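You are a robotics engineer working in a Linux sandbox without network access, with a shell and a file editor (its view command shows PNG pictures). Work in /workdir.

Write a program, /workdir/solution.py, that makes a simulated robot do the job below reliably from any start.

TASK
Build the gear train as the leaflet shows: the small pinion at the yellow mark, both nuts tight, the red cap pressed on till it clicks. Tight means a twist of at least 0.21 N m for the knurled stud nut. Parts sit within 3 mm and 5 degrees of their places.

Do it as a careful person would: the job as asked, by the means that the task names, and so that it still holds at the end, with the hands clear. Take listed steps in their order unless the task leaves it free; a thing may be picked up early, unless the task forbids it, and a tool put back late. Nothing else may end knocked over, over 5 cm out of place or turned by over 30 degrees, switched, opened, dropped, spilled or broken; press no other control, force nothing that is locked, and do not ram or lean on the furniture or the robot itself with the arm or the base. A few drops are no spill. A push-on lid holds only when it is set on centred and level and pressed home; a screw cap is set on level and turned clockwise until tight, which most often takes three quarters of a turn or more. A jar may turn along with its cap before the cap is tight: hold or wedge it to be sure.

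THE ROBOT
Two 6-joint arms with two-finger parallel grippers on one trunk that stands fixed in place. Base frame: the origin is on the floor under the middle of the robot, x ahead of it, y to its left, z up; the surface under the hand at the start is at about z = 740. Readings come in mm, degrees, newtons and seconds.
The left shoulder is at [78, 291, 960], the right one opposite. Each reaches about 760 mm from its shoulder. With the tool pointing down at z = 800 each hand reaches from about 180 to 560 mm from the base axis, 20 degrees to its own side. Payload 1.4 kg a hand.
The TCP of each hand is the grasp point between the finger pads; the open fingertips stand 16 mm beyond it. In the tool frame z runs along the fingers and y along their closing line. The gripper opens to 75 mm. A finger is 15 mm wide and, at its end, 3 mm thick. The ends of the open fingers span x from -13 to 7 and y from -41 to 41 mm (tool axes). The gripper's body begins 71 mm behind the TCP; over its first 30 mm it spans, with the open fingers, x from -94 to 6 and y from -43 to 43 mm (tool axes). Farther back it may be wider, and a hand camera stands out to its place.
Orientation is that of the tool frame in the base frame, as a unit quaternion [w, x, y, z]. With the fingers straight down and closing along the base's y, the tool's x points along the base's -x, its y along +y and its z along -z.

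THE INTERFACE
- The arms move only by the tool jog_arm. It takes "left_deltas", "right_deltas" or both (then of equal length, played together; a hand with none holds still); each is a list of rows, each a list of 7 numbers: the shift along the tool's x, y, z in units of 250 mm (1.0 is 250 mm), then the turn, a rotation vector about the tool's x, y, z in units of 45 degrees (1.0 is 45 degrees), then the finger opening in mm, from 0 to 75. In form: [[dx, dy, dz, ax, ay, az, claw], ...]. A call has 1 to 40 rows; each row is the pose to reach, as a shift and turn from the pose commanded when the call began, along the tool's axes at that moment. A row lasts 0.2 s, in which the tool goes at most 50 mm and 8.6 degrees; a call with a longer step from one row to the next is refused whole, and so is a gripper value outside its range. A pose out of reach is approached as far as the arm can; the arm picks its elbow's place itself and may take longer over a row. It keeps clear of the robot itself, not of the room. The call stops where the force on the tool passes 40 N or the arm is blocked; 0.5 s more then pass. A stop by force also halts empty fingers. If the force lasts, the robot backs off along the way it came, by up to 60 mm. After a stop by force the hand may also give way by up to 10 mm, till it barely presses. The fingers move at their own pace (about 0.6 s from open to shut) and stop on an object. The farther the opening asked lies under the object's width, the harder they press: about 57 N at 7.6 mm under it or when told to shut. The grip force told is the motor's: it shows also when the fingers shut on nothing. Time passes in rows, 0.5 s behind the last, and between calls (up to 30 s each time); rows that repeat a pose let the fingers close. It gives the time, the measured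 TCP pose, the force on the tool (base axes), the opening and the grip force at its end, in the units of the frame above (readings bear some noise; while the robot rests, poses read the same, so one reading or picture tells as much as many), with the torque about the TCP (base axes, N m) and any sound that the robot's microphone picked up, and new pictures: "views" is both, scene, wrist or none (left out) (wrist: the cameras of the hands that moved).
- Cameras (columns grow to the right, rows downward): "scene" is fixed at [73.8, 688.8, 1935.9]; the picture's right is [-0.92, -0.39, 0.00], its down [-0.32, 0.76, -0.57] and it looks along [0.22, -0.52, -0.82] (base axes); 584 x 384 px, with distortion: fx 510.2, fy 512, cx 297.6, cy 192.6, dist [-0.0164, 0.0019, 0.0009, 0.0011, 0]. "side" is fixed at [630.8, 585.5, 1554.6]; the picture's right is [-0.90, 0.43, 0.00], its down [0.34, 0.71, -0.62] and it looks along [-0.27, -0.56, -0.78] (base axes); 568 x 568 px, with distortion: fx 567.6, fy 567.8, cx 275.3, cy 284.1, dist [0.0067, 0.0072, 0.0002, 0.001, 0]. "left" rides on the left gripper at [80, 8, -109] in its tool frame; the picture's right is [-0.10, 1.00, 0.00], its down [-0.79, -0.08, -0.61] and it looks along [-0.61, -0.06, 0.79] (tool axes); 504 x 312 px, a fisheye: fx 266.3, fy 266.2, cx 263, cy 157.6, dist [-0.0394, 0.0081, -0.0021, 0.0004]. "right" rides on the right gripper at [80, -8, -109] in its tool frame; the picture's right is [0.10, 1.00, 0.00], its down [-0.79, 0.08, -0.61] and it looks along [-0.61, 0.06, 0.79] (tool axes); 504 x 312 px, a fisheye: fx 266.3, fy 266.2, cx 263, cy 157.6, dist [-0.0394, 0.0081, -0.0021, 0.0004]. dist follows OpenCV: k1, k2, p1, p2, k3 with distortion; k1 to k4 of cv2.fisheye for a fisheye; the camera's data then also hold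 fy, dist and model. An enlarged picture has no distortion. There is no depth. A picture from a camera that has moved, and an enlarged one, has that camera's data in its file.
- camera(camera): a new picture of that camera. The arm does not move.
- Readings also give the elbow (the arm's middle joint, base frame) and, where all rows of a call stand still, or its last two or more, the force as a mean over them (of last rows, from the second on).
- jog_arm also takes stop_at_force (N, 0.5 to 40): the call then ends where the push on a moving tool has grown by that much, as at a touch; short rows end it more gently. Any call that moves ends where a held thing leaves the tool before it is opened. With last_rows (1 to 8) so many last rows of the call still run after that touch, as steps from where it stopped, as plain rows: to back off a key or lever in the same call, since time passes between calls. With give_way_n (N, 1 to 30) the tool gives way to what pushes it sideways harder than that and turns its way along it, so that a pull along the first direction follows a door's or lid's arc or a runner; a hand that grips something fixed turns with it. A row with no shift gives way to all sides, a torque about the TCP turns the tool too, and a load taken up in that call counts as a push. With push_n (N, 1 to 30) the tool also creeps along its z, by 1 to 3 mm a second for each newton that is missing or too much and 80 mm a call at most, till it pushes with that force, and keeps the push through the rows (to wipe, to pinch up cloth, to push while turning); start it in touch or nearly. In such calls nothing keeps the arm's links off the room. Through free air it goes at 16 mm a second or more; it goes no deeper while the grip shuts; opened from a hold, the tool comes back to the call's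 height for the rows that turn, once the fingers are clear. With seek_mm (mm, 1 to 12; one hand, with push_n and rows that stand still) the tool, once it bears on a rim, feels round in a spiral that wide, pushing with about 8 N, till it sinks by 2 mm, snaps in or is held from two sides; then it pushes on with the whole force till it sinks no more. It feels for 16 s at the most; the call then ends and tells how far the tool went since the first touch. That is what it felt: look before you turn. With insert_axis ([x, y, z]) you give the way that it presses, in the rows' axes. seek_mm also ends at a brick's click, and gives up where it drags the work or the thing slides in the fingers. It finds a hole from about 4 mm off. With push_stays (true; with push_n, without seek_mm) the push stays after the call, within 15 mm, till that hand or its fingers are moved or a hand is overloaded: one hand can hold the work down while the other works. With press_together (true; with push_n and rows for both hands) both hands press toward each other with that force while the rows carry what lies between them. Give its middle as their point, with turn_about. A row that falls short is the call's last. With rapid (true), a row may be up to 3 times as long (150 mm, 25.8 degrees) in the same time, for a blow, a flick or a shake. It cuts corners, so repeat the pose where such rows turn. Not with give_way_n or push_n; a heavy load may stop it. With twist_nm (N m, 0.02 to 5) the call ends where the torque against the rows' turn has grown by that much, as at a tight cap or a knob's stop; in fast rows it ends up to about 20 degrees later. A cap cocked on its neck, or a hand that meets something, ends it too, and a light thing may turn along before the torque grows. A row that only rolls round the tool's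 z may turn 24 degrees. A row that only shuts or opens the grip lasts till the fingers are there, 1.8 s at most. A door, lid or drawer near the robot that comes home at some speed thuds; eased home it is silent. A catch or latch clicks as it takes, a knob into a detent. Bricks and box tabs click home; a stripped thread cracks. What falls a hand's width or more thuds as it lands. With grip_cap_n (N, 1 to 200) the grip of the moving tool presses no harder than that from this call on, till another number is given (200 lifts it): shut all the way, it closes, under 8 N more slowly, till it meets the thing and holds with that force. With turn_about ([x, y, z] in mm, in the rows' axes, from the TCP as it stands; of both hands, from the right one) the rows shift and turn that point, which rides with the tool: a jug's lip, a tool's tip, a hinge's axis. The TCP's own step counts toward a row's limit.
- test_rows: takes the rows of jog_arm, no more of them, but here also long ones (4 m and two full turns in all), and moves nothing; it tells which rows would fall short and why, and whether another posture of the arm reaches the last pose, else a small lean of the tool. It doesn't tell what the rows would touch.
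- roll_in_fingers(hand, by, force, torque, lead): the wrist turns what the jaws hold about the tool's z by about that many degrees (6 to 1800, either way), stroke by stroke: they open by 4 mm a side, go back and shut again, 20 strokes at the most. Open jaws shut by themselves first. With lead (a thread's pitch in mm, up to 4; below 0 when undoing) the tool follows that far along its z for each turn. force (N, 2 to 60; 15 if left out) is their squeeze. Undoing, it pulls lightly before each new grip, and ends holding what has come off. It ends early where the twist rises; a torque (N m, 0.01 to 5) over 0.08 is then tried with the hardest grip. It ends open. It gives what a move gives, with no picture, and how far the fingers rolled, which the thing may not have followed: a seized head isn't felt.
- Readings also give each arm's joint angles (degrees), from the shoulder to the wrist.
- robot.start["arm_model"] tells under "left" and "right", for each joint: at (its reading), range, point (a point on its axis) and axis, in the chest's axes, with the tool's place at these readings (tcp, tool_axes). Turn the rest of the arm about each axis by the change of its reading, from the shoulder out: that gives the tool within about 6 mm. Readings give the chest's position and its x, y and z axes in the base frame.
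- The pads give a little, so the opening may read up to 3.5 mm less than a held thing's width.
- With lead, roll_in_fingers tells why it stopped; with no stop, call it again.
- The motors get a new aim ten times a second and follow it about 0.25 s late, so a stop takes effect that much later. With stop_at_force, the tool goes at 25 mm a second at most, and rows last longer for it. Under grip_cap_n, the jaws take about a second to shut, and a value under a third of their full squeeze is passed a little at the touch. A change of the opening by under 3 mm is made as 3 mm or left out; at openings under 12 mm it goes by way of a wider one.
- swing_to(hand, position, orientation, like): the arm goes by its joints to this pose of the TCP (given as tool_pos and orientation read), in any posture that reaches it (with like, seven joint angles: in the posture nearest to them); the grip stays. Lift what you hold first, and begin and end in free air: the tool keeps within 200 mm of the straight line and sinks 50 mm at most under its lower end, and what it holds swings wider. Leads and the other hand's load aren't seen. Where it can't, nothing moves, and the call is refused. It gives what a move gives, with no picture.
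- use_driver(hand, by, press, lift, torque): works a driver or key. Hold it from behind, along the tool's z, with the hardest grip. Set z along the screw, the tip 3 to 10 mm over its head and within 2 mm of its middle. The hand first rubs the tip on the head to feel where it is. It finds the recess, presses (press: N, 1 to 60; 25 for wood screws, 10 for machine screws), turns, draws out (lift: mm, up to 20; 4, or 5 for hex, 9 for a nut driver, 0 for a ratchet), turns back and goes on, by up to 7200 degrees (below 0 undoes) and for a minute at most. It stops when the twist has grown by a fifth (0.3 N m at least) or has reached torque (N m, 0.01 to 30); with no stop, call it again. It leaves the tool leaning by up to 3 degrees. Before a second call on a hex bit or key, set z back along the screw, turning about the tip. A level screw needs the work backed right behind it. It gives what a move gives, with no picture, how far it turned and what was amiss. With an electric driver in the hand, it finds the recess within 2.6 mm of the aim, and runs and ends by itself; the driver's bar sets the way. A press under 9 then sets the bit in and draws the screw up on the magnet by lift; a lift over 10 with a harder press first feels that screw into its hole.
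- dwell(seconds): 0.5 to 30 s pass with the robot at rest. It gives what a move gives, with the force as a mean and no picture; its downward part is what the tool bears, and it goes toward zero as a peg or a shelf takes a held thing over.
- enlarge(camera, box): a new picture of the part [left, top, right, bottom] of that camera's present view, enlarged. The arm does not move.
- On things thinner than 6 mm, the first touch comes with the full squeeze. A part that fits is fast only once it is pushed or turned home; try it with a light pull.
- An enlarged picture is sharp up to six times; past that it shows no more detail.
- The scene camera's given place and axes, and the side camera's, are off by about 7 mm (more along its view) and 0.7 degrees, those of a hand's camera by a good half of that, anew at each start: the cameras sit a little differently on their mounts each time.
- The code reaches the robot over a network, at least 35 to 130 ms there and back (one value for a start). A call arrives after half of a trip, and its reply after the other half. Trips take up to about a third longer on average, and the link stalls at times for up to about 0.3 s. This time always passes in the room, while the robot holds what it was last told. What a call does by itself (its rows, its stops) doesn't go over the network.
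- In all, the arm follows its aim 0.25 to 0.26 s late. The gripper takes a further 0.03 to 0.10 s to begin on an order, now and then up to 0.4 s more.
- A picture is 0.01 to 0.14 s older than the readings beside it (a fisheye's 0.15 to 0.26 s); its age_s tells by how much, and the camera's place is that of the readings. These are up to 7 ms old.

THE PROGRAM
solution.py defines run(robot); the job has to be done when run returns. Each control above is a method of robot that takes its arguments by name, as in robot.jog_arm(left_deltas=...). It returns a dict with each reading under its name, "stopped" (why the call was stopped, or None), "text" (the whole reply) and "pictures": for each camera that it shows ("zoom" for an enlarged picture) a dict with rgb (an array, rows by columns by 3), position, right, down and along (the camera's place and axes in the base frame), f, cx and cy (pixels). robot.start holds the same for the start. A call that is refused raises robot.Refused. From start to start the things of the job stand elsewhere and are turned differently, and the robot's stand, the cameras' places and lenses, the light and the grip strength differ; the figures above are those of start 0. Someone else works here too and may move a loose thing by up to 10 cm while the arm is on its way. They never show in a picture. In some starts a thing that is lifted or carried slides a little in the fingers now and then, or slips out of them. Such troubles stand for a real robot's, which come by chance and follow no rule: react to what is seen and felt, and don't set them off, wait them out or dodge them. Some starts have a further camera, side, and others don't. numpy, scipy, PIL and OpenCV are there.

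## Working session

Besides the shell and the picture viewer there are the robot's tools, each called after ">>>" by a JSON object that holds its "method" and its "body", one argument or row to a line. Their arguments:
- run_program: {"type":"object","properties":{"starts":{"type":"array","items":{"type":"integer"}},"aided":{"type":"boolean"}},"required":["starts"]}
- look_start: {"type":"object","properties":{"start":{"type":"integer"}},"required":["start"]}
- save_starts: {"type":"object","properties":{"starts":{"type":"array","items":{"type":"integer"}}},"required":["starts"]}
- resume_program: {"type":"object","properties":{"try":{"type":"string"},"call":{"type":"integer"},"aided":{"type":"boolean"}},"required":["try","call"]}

Start 0 reads:
time: 0.0
left_tool_pos: [291.5, 160.6, 1016.7]
left_orientation: [0.001, 0.002, 1.0, -0.004]
left_ft_force: [-1.2, -0.4, -0.8]
left_torque: [0.0, -0.01, -0.01]
left_grip_width: 75.0
left_grasp_force: 0.1
left_joint angles: [26.6, 8.3, 0.0, 87.3, 84.2, 89.6, 26.4]
left_elbow: [112.0, 273.9, 1221.0]
right_tool_pos: [289.7, -420.5, 982.1]
right_orientation: [0.0, 0.002, 1.0, -0.003]
right_ft_force: [0.6, 0.7, -0.4]
right_torque: [0.02, -0.04, 0.03]
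right_grip_width: 75.0
right_grasp_force: 0.1
right_joint angles: [-23.6, 5.7, 0.0, 98.1, 76.0, 90.3, -23.5]
right_elbow: [102.2, -318.9, 1223.0]
chest position: [0.0, -0.1, 960.1]
chest axes: [[1.0, 0.0, 0.0], [0.0, 1.0, 0.0], [0.0, 0.0, 1.0]]
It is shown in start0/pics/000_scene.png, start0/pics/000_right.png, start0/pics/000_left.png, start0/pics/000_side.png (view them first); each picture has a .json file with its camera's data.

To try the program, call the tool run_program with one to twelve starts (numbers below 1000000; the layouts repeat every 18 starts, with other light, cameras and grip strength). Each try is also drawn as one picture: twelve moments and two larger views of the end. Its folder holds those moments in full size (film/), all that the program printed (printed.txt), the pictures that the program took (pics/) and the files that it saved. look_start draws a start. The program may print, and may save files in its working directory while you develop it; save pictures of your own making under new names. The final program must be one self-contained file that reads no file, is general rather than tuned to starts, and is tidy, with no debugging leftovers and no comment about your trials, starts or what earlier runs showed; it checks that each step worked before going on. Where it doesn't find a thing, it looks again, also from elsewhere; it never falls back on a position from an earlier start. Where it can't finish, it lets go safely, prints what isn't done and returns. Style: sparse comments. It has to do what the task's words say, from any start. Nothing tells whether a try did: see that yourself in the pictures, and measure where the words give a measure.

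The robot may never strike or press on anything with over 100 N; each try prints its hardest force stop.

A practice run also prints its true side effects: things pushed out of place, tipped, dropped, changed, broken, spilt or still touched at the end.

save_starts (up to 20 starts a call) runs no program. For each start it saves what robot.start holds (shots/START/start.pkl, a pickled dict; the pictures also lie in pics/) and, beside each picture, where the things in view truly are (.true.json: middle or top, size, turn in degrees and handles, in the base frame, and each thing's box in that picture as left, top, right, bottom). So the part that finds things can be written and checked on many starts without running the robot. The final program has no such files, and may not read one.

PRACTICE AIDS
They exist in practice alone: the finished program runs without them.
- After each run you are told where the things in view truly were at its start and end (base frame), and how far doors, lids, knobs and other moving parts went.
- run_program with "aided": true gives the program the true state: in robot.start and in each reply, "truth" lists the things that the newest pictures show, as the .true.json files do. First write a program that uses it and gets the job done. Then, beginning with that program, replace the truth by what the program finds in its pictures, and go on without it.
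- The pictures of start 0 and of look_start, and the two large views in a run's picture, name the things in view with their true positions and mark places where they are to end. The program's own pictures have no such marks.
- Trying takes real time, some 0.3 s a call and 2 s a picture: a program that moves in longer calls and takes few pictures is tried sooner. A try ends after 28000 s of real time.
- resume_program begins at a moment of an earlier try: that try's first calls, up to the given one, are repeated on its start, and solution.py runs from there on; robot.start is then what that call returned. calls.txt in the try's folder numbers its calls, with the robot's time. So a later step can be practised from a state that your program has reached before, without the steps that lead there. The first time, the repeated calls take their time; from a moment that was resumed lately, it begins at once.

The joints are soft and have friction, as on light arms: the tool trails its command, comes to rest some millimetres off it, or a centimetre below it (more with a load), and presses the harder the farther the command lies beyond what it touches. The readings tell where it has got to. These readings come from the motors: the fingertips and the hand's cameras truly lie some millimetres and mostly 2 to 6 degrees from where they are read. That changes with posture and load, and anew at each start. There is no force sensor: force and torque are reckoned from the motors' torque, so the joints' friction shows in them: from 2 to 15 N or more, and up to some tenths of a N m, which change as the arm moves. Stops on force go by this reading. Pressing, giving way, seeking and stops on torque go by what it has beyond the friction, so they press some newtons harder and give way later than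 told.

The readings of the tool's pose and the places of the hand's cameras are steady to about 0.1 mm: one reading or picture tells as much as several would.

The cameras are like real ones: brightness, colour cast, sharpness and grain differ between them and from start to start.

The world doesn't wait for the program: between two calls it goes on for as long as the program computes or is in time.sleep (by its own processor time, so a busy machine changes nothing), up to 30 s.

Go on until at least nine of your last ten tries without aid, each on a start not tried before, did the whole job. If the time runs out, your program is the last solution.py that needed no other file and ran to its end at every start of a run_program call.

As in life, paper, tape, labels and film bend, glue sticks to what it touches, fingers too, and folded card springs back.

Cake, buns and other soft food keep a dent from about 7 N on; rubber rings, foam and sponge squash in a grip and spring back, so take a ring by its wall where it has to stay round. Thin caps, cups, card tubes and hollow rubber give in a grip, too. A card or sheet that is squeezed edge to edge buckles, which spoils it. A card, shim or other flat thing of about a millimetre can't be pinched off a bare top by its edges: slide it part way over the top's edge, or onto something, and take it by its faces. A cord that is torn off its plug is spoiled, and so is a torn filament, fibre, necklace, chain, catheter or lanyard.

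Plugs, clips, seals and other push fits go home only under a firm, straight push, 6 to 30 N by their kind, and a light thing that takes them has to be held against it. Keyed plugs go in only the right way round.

```bash
cd /workdir; ls -laR . | head -50; cat start0/pics/*.json; nproc; free -g; python3 -c "import sys; print(sys.version)"; pip list 2>/dev/null
```

```text
.:
total 16
drwxr-xr-x  4 agent agent 4096 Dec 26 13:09 .
drwxr-xr-x 22 root  root  4096 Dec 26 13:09 ..
drwxr-xr-x  2 agent agent 4096 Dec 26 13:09 pics
drwxr-xr-x  3 agent agent 4096 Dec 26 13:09 start0

./pics:
total 8
drwxr-xr-x 2 agent agent 4096 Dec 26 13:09 .
drwxr-xr-x 4 agent agent 4096 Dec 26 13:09 ..

./start0:
total 12
drwxr-xr-x 3 agent agent 4096 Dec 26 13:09 .
drwxr-xr-x 4 agent agent 4096 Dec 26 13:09 ..
drwxr-xr-x 2 agent agent 4096 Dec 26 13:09 pics

./start0/pics:
total 1440
drwxr-xr-x 2 agent agent   4096 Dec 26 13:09 .
drwxr-xr-x 3 agent agent   4096 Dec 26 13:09 ..
-rw-r--r-- 1 agent agent    274 Jan  1  1970 000_left.json
-rw-r--r-- 1 agent agent 274671 Jan  1  1970 000_left.png
-rw-r--r-- 1 agent agent    275 Jan  1  1970 000_right.json
-rw-r--r-- 1 agent agent 273621 Jan  1  1970 000_right.png
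-rw-r--r-- 1 agent agent    273 Jan  1  1970 000_scene.json
-rw-r--r-- 1 agent agent 378376 Jan  1  1970 000_scene.png
-rw-r--r-- 1 agent agent    272 Jan  1  1970 000_side.json
-rw-r--r-- 1 agent agent 512792 Jan  1  1970 000_side.png
{"position": [211.0, 170.6, 1125.7], "right": [0.1012, 0.9949, -0.0068], "down": [0.7856, -0.0757, 0.614], "along": [0.6103, -0.0675, -0.7893], "f": 266.3, "cx": 263.0, "cy": 157.6, "fy": 266.2, "dist": [-0.0394, 0.0081, -0.0021, 0.0004], "model": "fisheye", "age_s": 0.237}{"position": [209.2, -428.3, 1091.8], "right": [-0.0938, 0.9955, -0.0042], "down": [0.7871, 0.0768, 0.6121], "along": [0.6098, 0.0541, -0.7908], "f": 266.3, "cx": 263.0, "cy": 157.6, "fy": 266.2, "dist": [-0.0394, 0.0081, -0.0021, 0.0004], "model": "fisheye", "age_s": 0.184}{"position": [73.8, 688.8, 1935.9], "right": [-0.9201, -0.3917, 0.0], "down": [-0.3223, 0.7572, -0.5681], "along": [0.2225, -0.5227, -0.823], "f": 510.2, "cx": 297.6, "cy": 192.6, "fy": 512.0, "dist": [-0.0164, 0.0019, 0.0009, 0.0011, 0], "model": "radial", "age_s": 0.099}{"position": [630.8, 585.5, 1554.6], "right": [-0.9013, 0.4331, 0.0], "down": [0.3389, 0.7053, -0.6226], "along": [-0.2697, -0.5612, -0.7825], "f": 567.6, "cx": 275.3, "cy": 284.1, "fy": 567.8, "dist": [0.0067, 0.0072, 0.0002, 0.001, 0], "model": "radial", "age_s": 0.112}2
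               total        used        free      shared  buff/cache   available
Mem:               3           0           3           0           0           3
Swap:              0           0           0
3.13.15 (main, Aug  5 2026, 12:25:43) [GCC 15.3.0]
```

View /workdir/start0/pics/000_scene.png

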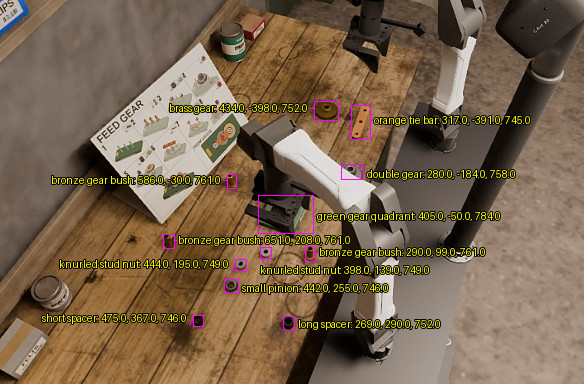

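View /workdir/start0/pics/000_right.png

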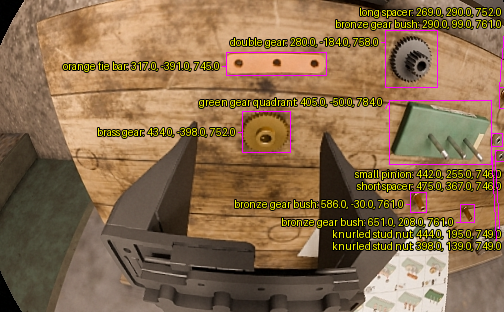

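View /workdir/start0/pics/000_left.png

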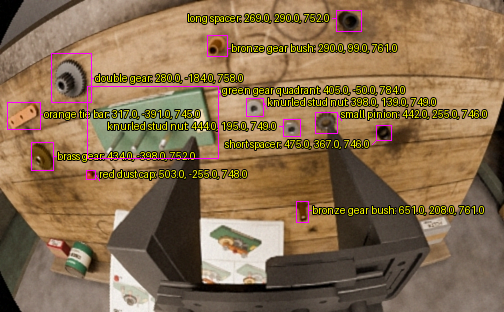

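View /workdir/start0/pics/000_side.png

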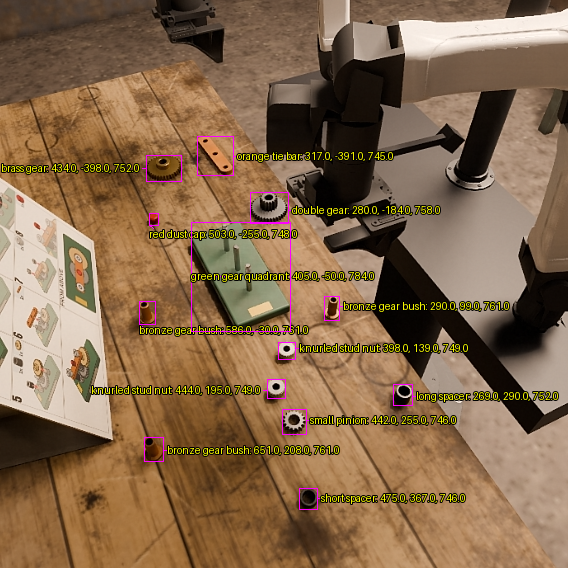

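>>> {"method": "save_starts", "body": {
  "starts": [0,1,2,3,4,5,6,7,8,9,10,11,12,13,14,15,16,17]
}}

```text
shots/0: start.pkl, pics/000_scene.true.json, pics/000_right.true.json, pics/000_left.true.json, pics/000_side.true.json
shots/1: start.pkl, pics/000_scene.true.json, pics/000_right.true.json, pics/000_left.true.json, pics/000_side.true.json
shots/2: start.pkl, pics/000_scene.true.json, pics/000_right.true.json, pics/000_left.true.json, pics/000_side.true.json
shots/3: start.pkl, pics/000_scene.true.json, pics/000_right.true.json, pics/000_left.true.json, pics/000_side.true.json
shots/4: start.pkl, pics/000_scene.true.json, pics/000_right.true.json, pics/000_left.true.json, pics/000_side.true.json
shots/5: start.pkl, pics/000_scene.true.json, pics/000_right.true.json, pics/000_left.true.json, pics/000_side.true.json
shots/6: start.pkl, pics/000_scene.true.json, pics/000_right.true.json, pics/000_left.true.json, pics/000_side.true.json
shots/7: start.pkl, pics/000_scene.true.json, pics/000_right.true.json, pics/000_left.true.json, pics/000_side.true.json
shots/8: start.pkl, pics/000_scene.true.json, pics/000_right.true.json, pics/000_left.true.json, pics/000_side.true.json
shots/9: start.pkl, pics/000_scene.true.json, pics/000_right.true.json, pics/000_left.true.json, pics/000_side.true.json
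shots/10: start.pkl, pics/000_scene.true.json, pics/000_right.true.json, pics/000_left.true.json, pics/000_side.true.json
shots/11: start.pkl, pics/000_scene.true.json, pics/000_right.true.json, pics/000_left.true.json, pics/000_side.true.json
shots/12: start.pkl, pics/000_scene.true.json, pics/000_right.true.json, pics/000_left.true.json, pics/000_side.true.json
shots/13: start.pkl, pics/000_scene.true.json, pics/000_right.true.json, pics/000_left.true.json, pics/000_side.true.json
shots/14: start.pkl, pics/000_scene.true.json, pics/000_right.true.json, pics/000_left.true.json, pics/000_side.true.json
shots/15: start.pkl, pics/000_scene.true.json, pics/000_right.true.json, pics/000_left.true.json, pics/000_side.true.json
shots/16: start.pkl, pics/000_scene.true.json, pics/000_right.true.json, pics/000_left.true.json, pics/000_side.true.json
shots/17: start.pkl, pics/000_scene.true.json, pics/000_right.true.json, pics/000_left.true.json, pics/000_side.true.json
```

```bash
cd /workdir; ls -R shots | head -30; python3 -c "
import numpy, scipy, PIL, cv2
print(numpy.__version__, scipy.__version__, PIL.__version__, cv2.__version__)"; python3 - <<'E'
import importlib
for m in ['torch','sklearn','matplotlib','skimage','numba','mujoco']:
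    try:
        importlib.import_module(m); print(m,'ok')
    except Exception as e: print(m,'no')
E
which gcc g++ cc
```

```text
shots:
0
1
10
11
12
13
14
15
16
17
2
3
4
5
6
7
8
9

shots/0:
pics
start.pkl

shots/0/pics:
000_left.json
000_left.png
000_left.true.json
000_right.json
000_right.png
2.3.5 1.16.1 12.3.0 4.12.0
torch no
sklearn no
matplotlib no
skimage no
numba no
mujoco okwhich: no gcc in (/usr/local/sbin:/usr/local/bin:/usr/sbin:/usr/bin:/sbin:/bin)
which: no g++ in (/usr/local/sbin:/usr/local/bin:/usr/sbin:/usr/bin:/sbin:/bin)
which: no cc in (/usr/local/sbin:/usr/local/bin:/usr/sbin:/usr/bin:/sbin:/bin)
```

```bash
cd /workdir; cat shots/0/pics/000_left.true.json; echo; python3 - <<'E'
import pickle
s=pickle.load(open('shots/0/start.pkl','rb'))
for k,v in s.items():
    if k=='pictures':
        for c,p in v.items():
            print(c,{a:(b if a!='rgb' else b.shape) for a,b in p.items()})
    else: print(k,repr(v))
E
```

```text
{"time_s": 0.0, "things": [{"name": "bronze gear bush", "centre": [651.0, 208.0, 761.0], "size": [26.0, 26.0, 42.0], "yaw": -5.0, "tilt": 0, "foot_top_z": [740.0, 782.0], "box": [296, 201, 308, 222]}, {"name": "bronze gear bush", "centre": [290.0, 99.0, 761.0], "size": [26.0, 26.0, 42.0], "yaw": 170.0, "tilt": 0, "foot_top_z": [740.0, 782.0], "box": [207, 35, 227, 56]}, {"name": "bronze gear bush", "centre": [586.0, -30.0, 761.0], "size": [26.0, 26.0, 42.0], "yaw": -147.0, "tilt": 0, "foot_top_z": [740.0, 782.0]}, {"name": "small pinion", "centre": [442.0, 255.0, 746.0], "size": [36.0, 36.0, 12.0], "yaw": 151.0, "tilt": 0, "foot_top_z": [740.0, 752.0], "box": [315, 112, 337, 133]}, {"name": "short spacer", "centre": [475.0, 367.0, 746.0], "size": [25.0, 25.0, 13.0], "yaw": 38.0, "tilt": 0, "foot_top_z": [740.0, 753.0], "box":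 [376, 125, 391, 140]}, {"name": "long spacer", "centre": [269.0, 290.0, 752.0], "size": [25.0, 25.0, 25.0], "yaw": -169.0, "tilt": 0, "foot_top_z": [740.0, 765.0], "box": [336, 10, 361, 31]}, {"name": "double gear", "centre": [280.0, -184.0, 758.0], "size": [76.0, 76.0, 37.0], "yaw": -4.0, "tilt": 0, "foot_top_z": [740.0, 777.0], "box": [51, 53, 91, 102]}, {"name": "brass gear", "centre": [434.0, -398.0, 752.0], "size": [76.0, 76.0, 24.0], "yaw": -122.0, "tilt": 0, "foot_top_z": [740.0, 764.0], "box": [31, 142, 53, 170]}, {"name": "orange tie bar", "centre": [317.0, -391.0, 745.0], "size": [136.0, 28.0, 10.0], "yaw": 94.0, "tilt": 0, "foot_top_z": [740.0, 750.0], "box": [7, 102, 40, 129]}, {"name": "knurled stud nut", "centre": [444.0, 195.0, 749.0], "size": [28.0, 28.0, 18.0], "yaw": -113.0, "tilt": 0, "foot_top_z": [740.0, 758.0], "box": [283, 119, 300, 136]}, {"name": "knurled stud nut", "centre": [398.0, 139.0, 749.0], "size": [28.0, 28.0, 18.0], "yaw": 160.0, "tilt": 0, "foot_top_z": [740.0, 758.0], "box": [246, 98, 263, 116]}, {"name": "red dust cap", "centre": [503.0, -255.0, 748.0], "size": [19.0, 19.0, 16.0], "yaw": -89.0, "tilt": 0, "foot_top_z": [740.0, 756.0], "box": [86, 170, 95, 179]}, {"name": "green gear quadrant", "centre": [405.0, -50.0, 784.0], "size": [230.0, 104.0, 88.0], "yaw": -90.0, "tilt": 0, "foot_top_z": [740.0, 828.0], "box": [87, 86, 218, 158]}]}
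stopped None
text 'time: 0.0\nleft_tool_pos: [291.5, 160.6, 1016.7]\nleft_orientation: [0.001, 0.002, 1.0, -0.004]\nleft_ft_force: [-1.2, -0.4, -0.8]\nleft_torque: [0.0, -0.01, -0.01]\nleft_grip_width: 75.0\nleft_grasp_force: 0.1\nleft_joint angles: [26.6, 8.3, 0.0, 87.3, 84.2, 89.6, 26.4]\nleft_elbow: [112.0, 273.9, 1221.0]\nright_tool_pos: [289.7, -420.5, 982.1]\nright_orientation: [0.0, 0.002, 1.0, -0.003]\nright_ft_force: [0.6, 0.7, -0.4]\nright_torque: [0.02, -0.04, 0.03]\nright_grip_width: 75.0\nright_grasp_force: 0.1\nright_joint angles: [-23.6, 5.7, 0.0, 98.1, 76.0, 90.3, -23.5]\nright_elbow: [102.2, -318.9, 1223.0]\nchest position: [0.0, -0.1, 960.1]\nchest axes: [[1.0, 0.0, 0.0], [0.0, 1.0, 0.0], [0.0, 0.0, 1.0]]'
time 0.0
left_tool_pos [291.5, 160.6, 1016.7]
left_orientation [0.001, 0.002, 1.0, -0.004]
left_ft_force [-1.2, -0.4, -0.8]
left_torque [0.0, -0.01, -0.01]
left_grip_width 75.0
left_grasp_force 0.1
left_joint angles [26.6, 8.3, 0.0, 87.3, 84.2, 89.6, 26.4]
left_elbow [112.0, 273.9, 1221.0]
right_tool_pos [289.7, -420.5, 982.1]
right_orientation [0.0, 0.002, 1.0, -0.003]
right_ft_force [0.6, 0.7, -0.4]
right_torque [0.02, -0.04, 0.03]
right_grip_width 75.0
right_grasp_force 0.1
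right_joint angles [-23.6, 5.7, 0.0, 98.1, 76.0, 90.3, -23.5]
right_elbow [102.2, -318.9, 1223.0]
chest position [0.0, -0.1, 960.1]
chest axes [[1.0, 0.0, 0.0], [0.0, 1.0, 0.0], [0.0, 0.0, 1.0]]
scene {'position': array([  73.8,  688.8, 1935.9]), 'right': array([-0.9201, -0.3917,  0.    ]), 'down': array([-0.3223,  0.7572, -0.5681]), 'along': array([ 0.2225, -0.5227, -0.823 ]), 'f': 510.2, 'cx': 297.6, 'cy': 192.6, 'fy': 512.0, 'dist': array([-0.0164,  0.0019,  0.0009,  0.0011,  0.    ]), 'model': 'radial', 'age_s': 0.099, 'rgb': (384, 584, 3)}
right {'position': array([ 209.2, -428.3, 1091.8]), 'right': array([-0.0938,  0.9955, -0.0042]), 'down': array([0.7871, 0.0768, 0.6121]), 'along': array([ 0.6098,  0.0541, -0.7908]), 'f': 266.3, 'cx': 263.0, 'cy': 157.6, 'fy': 266.2, 'dist': array([-0.0394,  0.0081, -0.0021,  0.0004]), 'model': 'fisheye', 'age_s': 0.184, 'rgb': (312, 504, 3)}
left {'position': array([ 211. ,  170.6, 1125.7]), 'right': array([ 0.1012,  0.9949, -0.0068]), 'down': array([ 0.7856, -0.0757,  0.614 ]), 'along': array([ 0.6103, -0.0675, -0.7893]), 'f': 266.3, 'cx': 263.0, 'cy': 157.6, 'fy': 266.2, 'dist': array([-0.0394,  0.0081, -0.0021,  0.0004]), 'model': 'fisheye', 'age_s': 0.237, 'rgb': (312, 504, 3)}
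side {'position': array([ 630.8,  585.5, 1554.6]), 'right': array([-0.9013,  0.4331,  0.    ]), 'down': array([ 0.3389,  0.7053, -0.6226]), 'along': array([-0.2697, -0.5612, -0.7825]), 'f': 567.6, 'cx': 275.3, 'cy': 284.1, 'fy': 567.8, 'dist': array([0.0067, 0.0072, 0.0002, 0.001 , 0.    ]), 'model': 'radial', 'age_s': 0.112, 'rgb': (568, 568, 3)}
arm_model {'left': {'at': [26.63, 8.28, 0.0, 87.31, 84.16, 89.63, 26.43], 'range': [[-148.0, 173.0], [-88.0, 118.0], [0.0, 0.0], [2.0, 175.0], [-88.0, 88.0], [2.0, 178.0], [-118.0, 118.0]], 'point': [[60.0, 300.0, -40.9], [77.9, 291.0, 0.0], [77.9, 291.0, 0.0], [111.9, 274.0, 261.2], [335.1, 162.1, 297.1], [370.7, 144.2, 223.3], [335.4, 161.7, 187.8]], 'axis': [[0.0, 0.0, -1.0], [0.4482, 0.8939, 0.0], [0.0, 0.0, 0.0], [0.4482, 0.8939, 0.0], [0.4482, 0.8939, 0.0], [0.8939, -0.4482, 0.0043], [-0.001, 0.0077, 1.0]], 'slides': [False, False, False, False, False, False, False], 'tcp': [291.5, 160.8, 56.8], 'tool_axes': [[-1.0, 0.0035, -0.001], [0.0035, 1.0, -0.0077], [0.001, -0.0077, -1.0]]}, 'right': {'at': [-23.64, 5.73, 0.0, 98.11, 76.05, 90.26, -23.46], 'range': [[-148.0, 173.0], [-88.0, 118.0], [0.0, 0.0], [2.0, 175.0], [-88.0, 88.0], [2.0, 178.0], [-118.0, 118.0]], 'point': [[60.0, -300.0, -40.9], [78.3, -308.0, 0.0], [78.3, -308.0, 0.0], [102.5, -318.6, 262.7], [333.6, -419.7, 262.3], [369.9, -435.7, 188.4], [333.7, -420.0, 153.0]], 'axis': [[0.0, 0.0, 1.0], [0.401, 0.9161, 0.0], [0.0, 0.0, 0.0], [0.401, 0.9161, 0.0], [0.401, 0.9161, 0.0], [-0.9161, 0.401, -0.002], [0.0, -0.005, -1.0]], 'slides': [False, False, False, False, False, False, False], 'tcp': [289.7, -420.5, 22.0], 'tool_axes': [[-1.0, 0.0033, 0.0], [0.0033, 1.0, -0.005], [0.0, -0.005, -1.0]]}}
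```

```bash
cd /workdir; python3 - <<'E'
import pickle,cv2,numpy as np
ims=[]
for i in range(18):
    s=pickle.load(open(f'shots/{i}/start.pkl','rb'))
    print(i,{c:p['rgb'].shape for c,p in s['pictures'].items()}, s['left_tool_pos'], s['right_tool_pos'], s['chest position'])
    im=s['pictures']['scene']['rgb'][:,:,::-1]
    im=cv2.resize(im,(584,384)).copy()
    cv2.putText(im,str(i),(5,25),0,0.9,(0,255,255),2)
    ims.append(im)
for k in range(2):
    cv2.imwrite(f'pics/scenes{k}.png',np.vstack([np.hstack(ims[k*9+r*3:k*9+r*3+3]) for r in range(3)]))
E
```

```text
0 {'scene': (384, 584, 3), 'right': (312, 504, 3), 'left': (312, 504, 3), 'side': (568, 568, 3)} [291.5, 160.6, 1016.7] [289.7, -420.5, 982.1] [0.0, -0.1, 960.1]
1 {'scene': (384, 584, 3), 'right': (312, 504, 3), 'left': (312, 504, 3), 'side': (568, 568, 3)} [282.6, 274.9, 982.6] [299.9, -395.9, 981.8] [-0.1, 0.0, 960.0]
2 {'scene': (384, 584, 3), 'right': (312, 504, 3), 'left': (312, 504, 3), 'side': (568, 568, 3)} [312.3, 243.2, 982.8] [284.7, -428.4, 979.8] [-0.1, -0.1, 960.1]
3 {'scene': (384, 584, 3), 'right': (312, 504, 3), 'left': (312, 504, 3), 'side': (568, 568, 3)} [309.0, 121.0, 983.3] [290.2, -163.5, 982.9] [-0.1, -0.1, 959.9]
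4 {'scene': (384, 584, 3), 'right': (312, 504, 3), 'left': (312, 504, 3), 'side': (568, 568, 3)} [292.9, 162.3, 1016.6] [295.5, -154.8, 983.5] [0.2, 0.1, 959.8]
5 {'scene': (384, 584, 3), 'right': (312, 504, 3), 'left': (312, 504, 3), 'side': (568, 568, 3)} [338.1, 203.2, 983.7] [311.7, -116.8, 984.1] [0.0, 0.0, 960.0]
6 {'scene': (384, 584, 3), 'right': (312, 504, 3), 'left': (312, 504, 3), 'side': (568, 568, 3)} [254.4, 103.0, 1028.4] [316.8, -102.0, 983.8] [-0.1, 0.1, 960.2]
7 {'scene': (384, 584, 3), 'right': (312, 504, 3), 'left': (312, 504, 3), 'side': (568, 568, 3)} [285.3, 177.3, 1025.3] [266.8, -64.3, 983.8] [0.0, -0.2, 960.0]
8 {'scene': (384, 584, 3), 'right': (312, 504, 3), 'left': (312, 504, 3), 'side': (568, 568, 3)} [321.5, 228.5, 983.2] [270.5, -44.4, 983.4] [0.1, 0.1, 960.1]
9 {'scene': (384, 584, 3), 'right': (312, 504, 3), 'left': (312, 504, 3), 'side': (568, 568, 3)} [302.6, 143.4, 983.1] [250.7, -105.9, 1017.5] [0.1, -0.0, 959.9]
10 {'scene': (384, 584, 3), 'right': (312, 504, 3), 'left': (312, 504, 3), 'side': (568, 568, 3)} [266.1, 64.7, 983.7] [317.7, -233.3, 1004.8] [0.1, -0.1, 959.8]
11 {'scene': (384, 584, 3), 'right': (312, 504, 3), 'left': (312, 504, 3), 'side': (568, 568, 3)} [334.8, 207.1, 983.4] [291.7, -420.6, 980.4] [-0.2, -0.0, 960.1]
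12 {'scene': (384, 584, 3), 'right': (312, 504, 3), 'left': (312, 504, 3), 'side': (568, 568, 3)} [325.2, 224.2, 983.3] [269.2, -52.3, 1005.3] [0.1, 0.1, 959.9]
13 {'scene': (384, 584, 3), 'right': (312, 504, 3), 'left': (312, 504, 3), 'side': (568, 568, 3)} [258.7, 299.0, 981.9] [272.4, -4.9, 984.6] [-0.0, -0.1, 960.1]
14 {'scene': (384, 584, 3), 'right': (312, 504, 3), 'left': (312, 504, 3), 'side': (568, 568, 3)} [304.1, 300.2, 1004.7] [301.1, -392.2, 978.5] [-0.1, 0.2, 960.1]
15 {'scene': (384, 584, 3), 'right': (312, 504, 3), 'left': (312, 504, 3), 'side': (568, 568, 3)} [322.4, 229.7, 983.1] [261.5, -80.1, 983.1] [0.1, -0.0, 959.8]
16 {'scene': (384, 584, 3), 'right': (312, 504, 3), 'left': (312, 504, 3), 'side': (568, 568, 3)} [305.2, 135.0, 983.3] [314.6, -113.6, 984.0] [-0.1, 0.1, 959.9]
17 {'scene': (384, 584, 3), 'right': (312, 504, 3), 'left': (312, 504, 3), 'side': (568, 568, 3)} [288.8, 166.5, 1032.2] [311.2, -118.0, 984.0] [-0.1, -0.0, 960.0]
```

View /workdir/pics/scenes0.png

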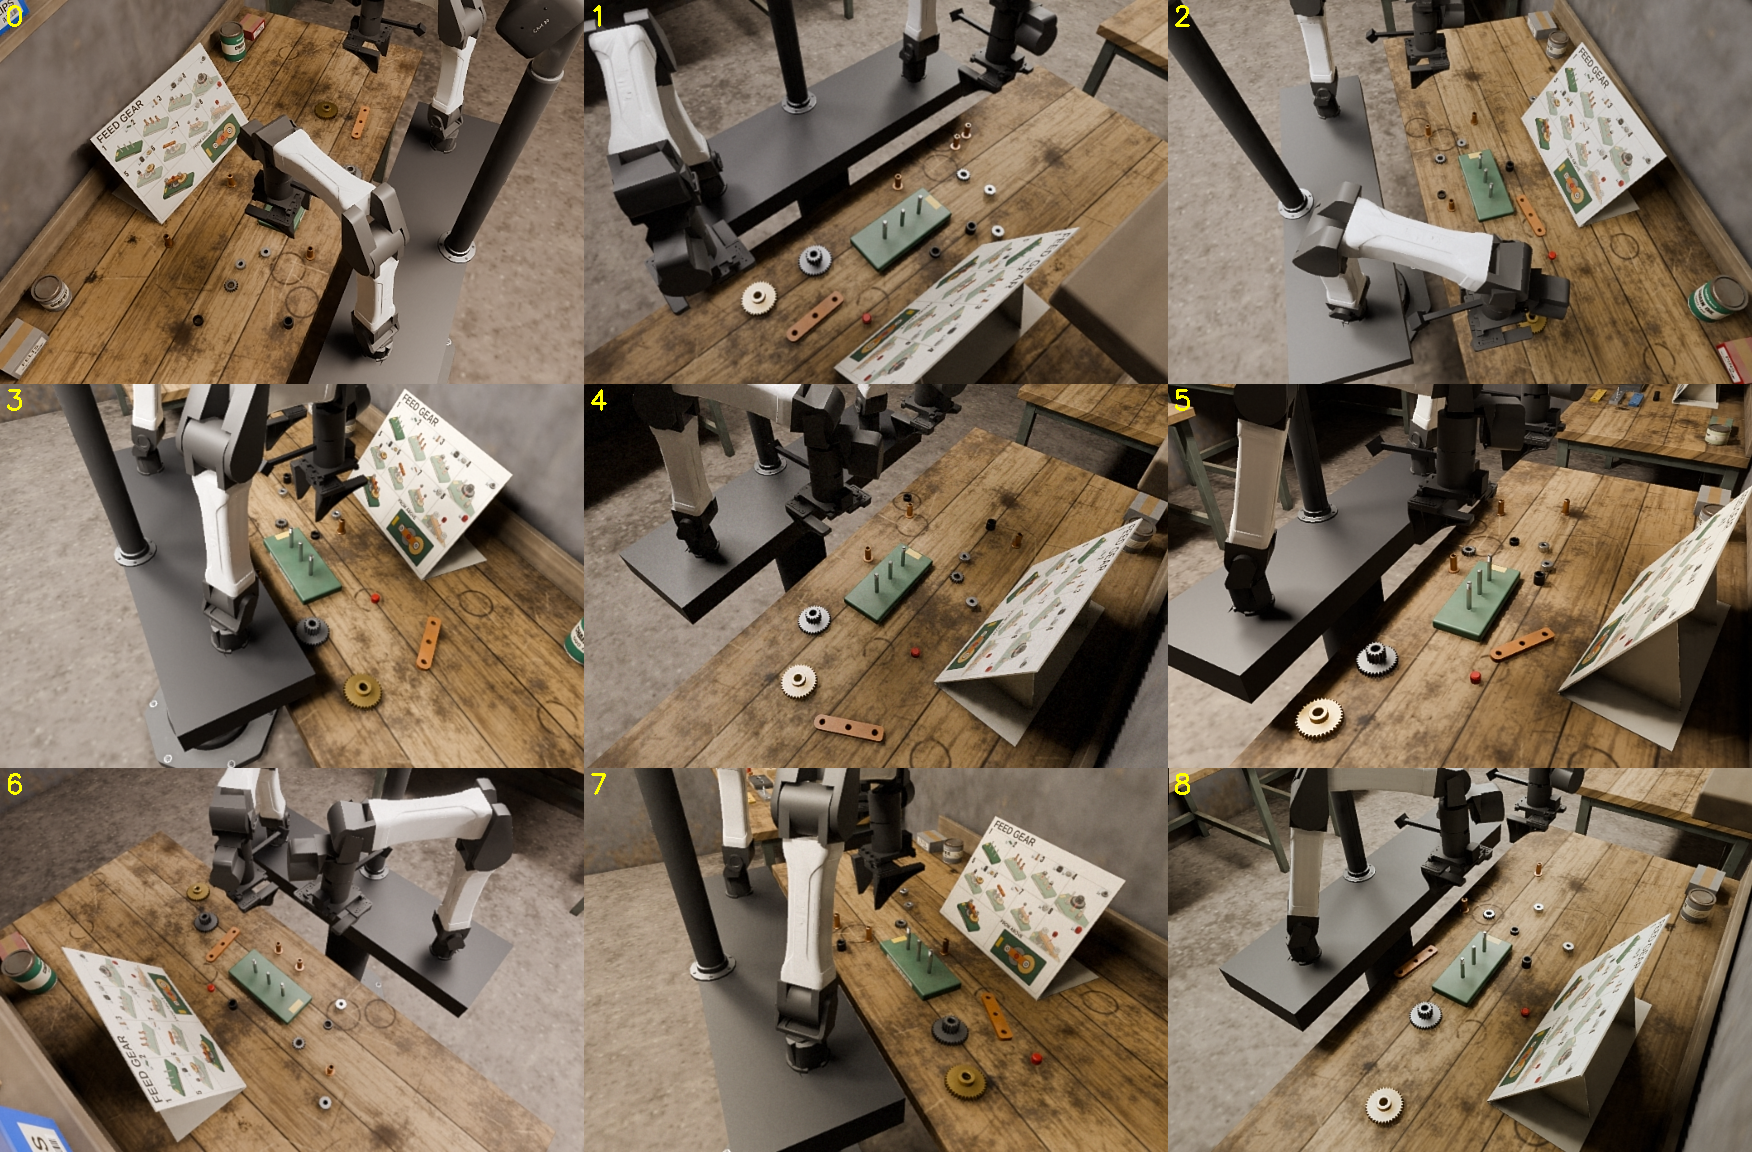

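View /workdir/pics/scenes1.png

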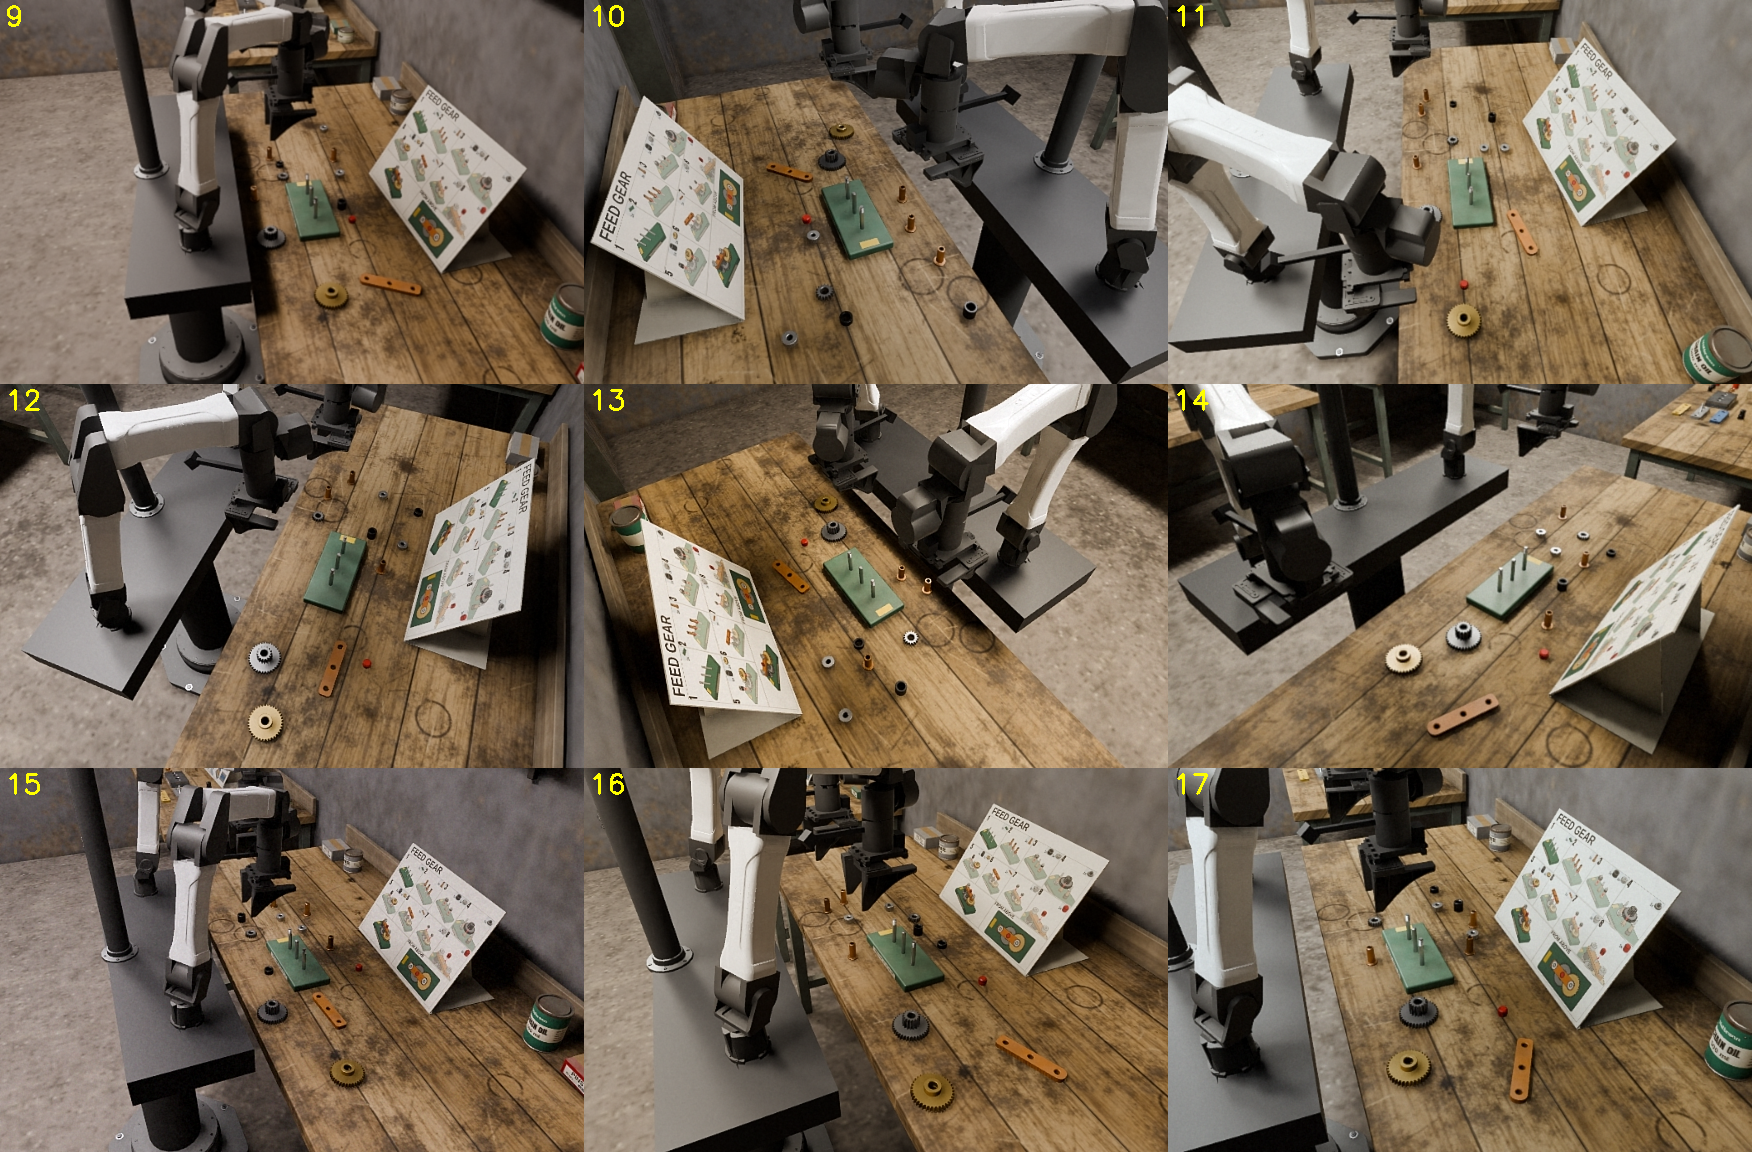

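```bash
cd /workdir; python3 - <<'E'
import json,glob
for i in range(18):
    th={}
    for f in glob.glob(f'shots/{i}/pics/*.true.json'):
        d=json.load(open(f))
        for t in d['things']:
            th[(t['name'],tuple(t['centre']))]=t
    print('start',i, len(th))
    print('   ','; '.join(f"{k[0].replace('bronze gear ','').replace('knurled stud ','').replace('green gear ','').replace('orange ','')} {k[1][0]:.0f},{k[1][1]:.0f}"+(f" yaw{t['yaw']:.0f}" if 'quad' in k[0] or 'bar' in k[0] else '')+(f" TILT{t['tilt']}" if t['tilt'] else '') for k,t in sorted(th.items())))
    sz=set((k[0],tuple(t['size']),tuple(t['foot_top_z'])) for k,t in th.items())
    if i==0: sz0=sz; print(sz)
    else: print('   diff',sz-sz0)
E
```

```text
start 0 13
    brass gear 434,-398; bush 290,99; bush 586,-30; bush 651,208; double gear 280,-184; quadrant 405,-50 yaw-90; nut 398,139; nut 444,195; long spacer 269,290; tie bar 317,-391 yaw94; red dust cap 503,-255; short spacer 475,367; small pinion 442,255
{('bronze gear bush', (26.0, 26.0, 42.0), (740.0, 782.0)), ('knurled stud nut', (28.0, 28.0, 18.0), (740.0, 758.0)), ('brass gear', (76.0, 76.0, 24.0), (740.0, 764.0)), ('green gear quadrant', (230.0, 104.0, 88.0), (740.0, 828.0)), ('orange tie bar', (136.0, 28.0, 10.0), (740.0, 750.0)), ('short spacer', (25.0, 25.0, 13.0), (740.0, 753.0)), ('red dust cap', (19.0, 19.0, 16.0), (740.0, 756.0)), ('long spacer', (25.0, 25.0, 25.0), (740.0, 765.0)), ('double gear', (76.0, 76.0, 37.0), (740.0, 777.0)), ('small pinion', (36.0, 36.0, 12.0), (740.0, 752.0))}
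start 1 13
    brass gear 291,-344; bush 243,338; bush 253,285; bush 254,77; double gear 294,-203; quadrant 355,0 yaw-90; nut 416,237; nut 507,161; long spacer 461,121; tie bar 398,-276 yaw-87; red dust cap 471,-198; short spacer 450,16; small pinion 338,226
   diff set()
start 2 13
    brass gear 453,-397; bush 339,235; bush 343,-48; bush 494,247; double gear 418,-194; quadrant 455,0 yaw-90; nut 429,162; nut 711,283; long spacer 545,40; tie bar 550,-131 yaw-82; red dust cap 562,-260; short spacer 325,-1; small pinion 352,126
   diff set()
start 3 14
    brass gear 259,-453; bush 191,-104; bush 287,239; bush 461,-35; double gear 237,-287; quadrant 305,-100 yaw-90; nut 388,177; nut 476,20; leaflet 657,-73; long spacer 430,233; tie bar 445,-422 yaw-139; red dust cap 409,-273; short spacer 388,-21; small pinion 329,61
   diff {('leaflet', (420.0, 193.0, 265.0), (740.0, 1005.0))}
start 4 13
    brass gear 414,-373; bush 302,179; bush 312,-21; bush 594,261; double gear 335,-245; quadrant 405,-50 yaw-90; nut 511,128; nut 596,17; long spacer 507,276; tie bar 556,-382 yaw-153; red dust cap 566,-171; short spacer 256,232; small pinion 528,64
   diff set()
start 5 14
    brass gear 245,-384; bush 256,78; bush 257,370; bush 416,450; double gear 257,-238; quadrant 355,0 yaw-90; nut 418,245; nut 448,172; leaflet 706,20; long spacer 449,116; tie bar 482,-88 yaw-126; red dust cap 436,-201; short spacer 343,244; small pinion 257,158
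   diff {('leaflet', (420.0, 193.0, 265.0), (740.0, 1005.0))}
start 6 14
    brass gear 321,-409; bush 303,-63; bush 303,20; bush 470,272; double gear 382,-297; quadrant 405,0 yaw-90; nut 317,183; nut 536,313; leaflet 699,-73; long spacer 514,-31; tie bar 401,-198 yaw9; red dust cap 520,-113; short spacer 382,192; small pinion 471,169
   diff {('leaflet', (420.0, 193.0, 265.0), (740.0, 1005.0))}
start 7 14
    brass gear 315,-385; bush 291,208; bush 345,110; bush 499,-26; double gear 358,-267; quadrant 405,-50 yaw-90; nut 519,208; nut 547,292; leaflet 685,-61; long spacer 263,102; tie bar 472,-270 yaw71; red dust cap 468,-400; short spacer 471,331; small pinion 456,137
   diff {('leaflet', (420.0, 193.0, 265.0), (740.0, 1005.0))}
start 8 14
    brass gear 395,-455; bush 214,131; bush 319,402; bush 674,126; double gear 338,-235; quadrant 355,-50 yaw-90; nut 397,240; nut 531,137; leaflet 667,-134; long spacer 463,32; tie bar 217,-110 yaw-101; red dust cap 530,-108; short spacer 380,125; small pinion 286,147
   diff {('leaflet', (420.0, 193.0, 265.0), (740.0, 1005.0))}
start 9 13
    brass gear 338,-401; bush 213,-20; bush 282,176; bush 474,134; double gear 234,-193; quadrant 355,-100 yaw-90; nut 470,43; nut 483,308; long spacer 440,-98; tie bar 475,-392 yaw152; red dust cap 452,-160; short spacer 307,130; small pinion 307,66
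   diff set()
start 10 13
    brass gear 328,-458; bush 275,-123; bush 277,83; bush 296,-25; double gear 396,-327; quadrant 405,-100 yaw-90; nut 512,-70; nut 611,152; long spacer 283,216; tie bar 514,-321 yaw136; red dust cap 513,-133; short spacer 505,145; small pinion 527,75
   diff set()
start 11 13
    brass gear 459,-400; bush 365,64; bush 383,297; bush 402,371; double gear 391,-122; quadrant 505,-50 yaw-90; nut 566,107; nut 627,102; long spacer 608,244; tie bar 624,-189 yaw-76; red dust cap 468,-319; short spacer 489,331; small pinion 476,156
   diff set()
start 12 13
    brass gear 430,-368; bush 352,297; bush 400,381; bush 564,97; double gear 373,-235; quadrant 455,50 yaw-90; nut 505,352; nut 599,191; long spacer 511,200; tie bar 527,-202 yaw90; red dust cap 596,-167; short spacer 617,328; small pinion 351,210
   diff set()
start 13 13
    brass gear 279,-222; bush 224,203; bush 253,132; bush 460,288; double gear 318,-107; quadrant 355,100 yaw-90; nut 532,236; nut 562,358; long spacer 435,375; tie bar 493,-36 yaw-79; red dust cap 407,-118; short spacer 450,234; small pinion 343,291
   diff set()
start 14 13
    brass gear 366,-227; bush 344,462; bush 502,287; bush 541,38; double gear 422,-105; quadrant 405,100 yaw-90; nut 345,334; nut 423,280; long spacer 503,170; tie bar 540,-251 yaw-113; red dust cap 579,-41; short spacer 537,374; small pinion 442,402
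   diff set()
start 15 13
    brass gear 358,-465; bush 456,286; bush 528,-8; bush 540,198; double gear 272,-224; quadrant 405,-50 yaw-90; nut 447,193; nut 484,103; long spacer 329,231; tie bar 406,-261 yaw95; red dust cap 557,-133; short spacer 321,-57; small pinion 331,139
   diff set()
start 16 13
    brass gear 331,-419; bush 346,10; bush 358,250; bush 419,280; double gear 368,-265; quadrant 455,-50 yaw-90; nut 394,168; nut 525,184; long spacer 543,39; tie bar 535,-428 yaw-67; red dust cap 582,-203; short spacer 572,-38; small pinion 567,108
   diff set()
start 17 14
    brass gear 307,-304; bush 310,22; bush 527,-17; bush 576,86; double gear 360,-180; quadrant 405,0 yaw-90; nut 516,189; nut 553,33; leaflet 727,-114; long spacer 568,171; tie bar 485,-372 yaw-121; red dust cap 512,-232; short spacer 539,289; small pinion 350,179
   diff {('leaflet', (420.0, 193.0, 265.0), (740.0, 1005.0))}
```

```bash
cd /workdir; cat > solution.py <<'E'
def run(robot):
    for cam,box in [("scene",[315,20,525,260]),("scene",[350,25,450,125]),("scene",[420,60,520,160]),("scene",[325,90,425,190]),("scene",[380,140,480,240]),("scene",[205,130,305,230])]:
        r=robot.enlarge(camera=cam,box=box)
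        p=r['pictures']['zoom']
        print({a:(b if a!='rgb' else b.shape) for a,b in p.items()})
        print(r['text'])
    print(dir(robot))
E
```

```text
(no output)
```

>>> {"method": "run_program", "body": {
  "starts": [17],
  "aided": true
}}

```text
start 17: the program ran to its end; ended at 0 s after 6 calls; force stops 0; side effects: none; picture: runs/002_start17/film.png
truly, at the start (base frame, mm): bronze gear bush middle [310.0, 22.0, 761.0], turned 69.0 degrees; bronze gear bush middle [527.0, -17.0, 761.0], turned 179.0 degrees; bronze gear bush middle [576.0, 86.0, 761.0], turned 155.0 degrees; small pinion middle [350.0, 179.0, 746.0], turned -146.0 degrees; short spacer middle [539.0, 289.0, 746.0], turned -29.0 degrees; long spacer middle [568.0, 171.0, 752.0], turned 44.0 degrees; double gear middle [360.0, -180.0, 758.0], turned 95.0 degrees; brass gear middle [307.0, -304.0, 752.0], turned 106.0 degrees; orange tie bar middle [485.0, -372.0, 745.0], turned -121.0 degrees; knurled stud nut middle [553.0, 33.0, 749.0], turned -164.0 degrees; knurled stud nut middle [516.0, 189.0, 749.0], turned 21.0 degrees; red dust cap middle [512.0, -232.0, 748.0], turned 34.0 degrees; green gear quadrant middle [405.0, 0.0, 784.0], turned -90.0 degrees; leaflet middle [727.0, -114.0, 873.0], turned -92.0 degrees
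truly, at the end (base frame, mm): bronze gear bush middle [310.0, 22.0, 761.0], turned 69.0 degrees; bronze gear bush middle [527.0, -17.0, 761.0], turned 179.0 degrees; bronze gear bush middle [576.0, 86.0, 761.0], turned 155.0 degrees; small pinion middle [350.0, 179.0, 746.0], turned -146.0 degrees; short spacer middle [539.0, 289.0, 746.0], turned -29.0 degrees; long spacer middle [568.0, 171.0, 752.0], turned 44.0 degrees; double gear middle [360.0, -180.0, 758.0], turned 95.0 degrees; brass gear middle [307.0, -304.0, 752.0], turned 106.0 degrees; orange tie bar middle [485.0, -372.0, 745.0], turned -121.0 degrees; knurled stud nut middle [553.0, 33.0, 749.0], turned -164.0 degrees; knurled stud nut middle [516.0, 189.0, 749.0], turned 21.0 degrees; red dust cap middle [512.0, -232.0, 748.0], turned 34.0 degrees; green gear quadrant middle [405.0, 0.0, 784.0], turned -90.0 degrees; leaflet middle [727.0, -114.0, 873.0], turned -92.0 degrees
{'position': array([ 202.3, -844.7, 1374.8]), 'right': array([ 0.9369, -0.3496,  0.    ]), 'down': array([-0.206, -0.552, -0.808]), 'along': array([ 0.2825,  0.757 , -0.5892]), 'f': 768.3, 'cx': 100.9, 'cy': 277.2, 'age_s': 0.107, 'rgb': (385, 584, 3)}
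1.60 times; it has an f, cx and cy of its own
{'position': array([ 202.3, -844.7, 1374.8]), 'right': array([ 0.9369, -0.3496,  0.    ]), 'down': array([-0.206, -0.552, -0.808]), 'along': array([ 0.2825,  0.757 , -0.5892]), 'f': 1839.8, 'cx': -101.9, 'cy': 643.6, 'age_s': 0.09, 'rgb': (385, 584, 3)}
3.84 times; it has an f, cx and cy of its own
{'position': array([ 202.3, -844.7, 1374.8]), 'right': array([ 0.9369, -0.3496,  0.    ]), 'down': array([-0.206, -0.552, -0.808]), 'along': array([ 0.2825,  0.757 , -0.5892]), 'f': 1841.3, 'cx': -371.8, 'cy': 509.9, 'age_s': 0.073, 'rgb': (385, 584, 3)}
3.84 times; it has an f, cx and cy of its own
{'position': array([ 202.3, -844.7, 1374.8]), 'right': array([ 0.9369, -0.3496,  0.    ]), 'down': array([-0.206, -0.552, -0.808]), 'along': array([ 0.2825,  0.757 , -0.5892]), 'f': 1847.4, 'cx': -6.7, 'cy': 394.8, 'age_s': 0.066, 'rgb': (385, 584, 3)}
3.85 times; it has an f, cx and cy of its own
{'position': array([ 202.3, -844.7, 1374.8]), 'right': array([ 0.9369, -0.3496,  0.    ]), 'down': array([-0.206, -0.552, -0.808]), 'along': array([ 0.2825,  0.757 , -0.5892]), 'f': 1848.9, 'cx': -219.3, 'cy': 202.6, 'age_s': 0.106, 'rgb': (385, 584, 3)}
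3.86 times; it has an f, cx and cy of its own
{'position': array([ 202.3, -844.7, 1374.8]), 'right': array([ 0.9369, -0.3496,  0.    ]), 'down': array([-0.206, -0.552, -0.808]), 'along': array([ 0.2825,  0.757 , -0.5892]), 'f': 1850.4, 'cx': 456.8, 'cy': 241.1, 'age_s': 0.09, 'rgb': (385, 584, 3)}
3.86 times; it has an f, cx and cy of its own
['Refused', '__class__', '__delattr__', '__dict__', '__dir__', '__doc__', '__eq__', '__firstlineno__', '__format__', '__ge__', '__getattr__', '__getattribute__', '__getstate__', '__gt__', '__hash__', '__init__', '__init_subclass__', '__le__', '__lt__', '__module__', '__ne__', '__new__', '__reduce__', '__reduce_ex__', '__repr__', '__setattr__', '__sizeof__', '__static_attributes__', '__str__', '__subclasshook__', '__weakref__', '_answer', '_n', 'start']
```

```bash
cd /workdir; ls -R runs/002_start17; cat runs/002_start17/calls.txt; python3 - <<'E'
import cv2,numpy as np,glob
fs=sorted(glob.glob('runs/002_start17/pics/*zoom*.png'))
ims=[cv2.imread(f) for f in fs]
cv2.imwrite('pics/a.png',np.vstack([np.hstack(ims[0:2]),np.hstack(ims[2:4]),np.hstack(ims[4:6])]))
E
```

```text
runs/002_start17:
calls.txt
film
film.png
pics
printed.txt
solution.py

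runs/002_start17/film:
00_0s.png
01_0s.png
02_0s.png
03_0s.png
04_0s.png
05_0s.png
06_0s.png
07_0s.png
08_0s.png
09_0s.png
10_0s.png
11_0s.png

runs/002_start17/pics:
000_left.json
000_left.png
000_right.json
000_right.png
000_scene.json
000_scene.png
000_side.json
000_side.png
001_zoom.json
001_zoom.png
002_zoom.json
002_zoom.png
003_zoom.json
003_zoom.png
004_zoom.json
004_zoom.png
005_zoom.json
005_zoom.png
006_zoom.json
006_zoom.png
1 0.1 s enlarge
2 0.1 s enlarge
3 0.2 s enlarge
4 0.2 s enlarge
5 0.3 s enlarge
6 0.3 s enlarge
```

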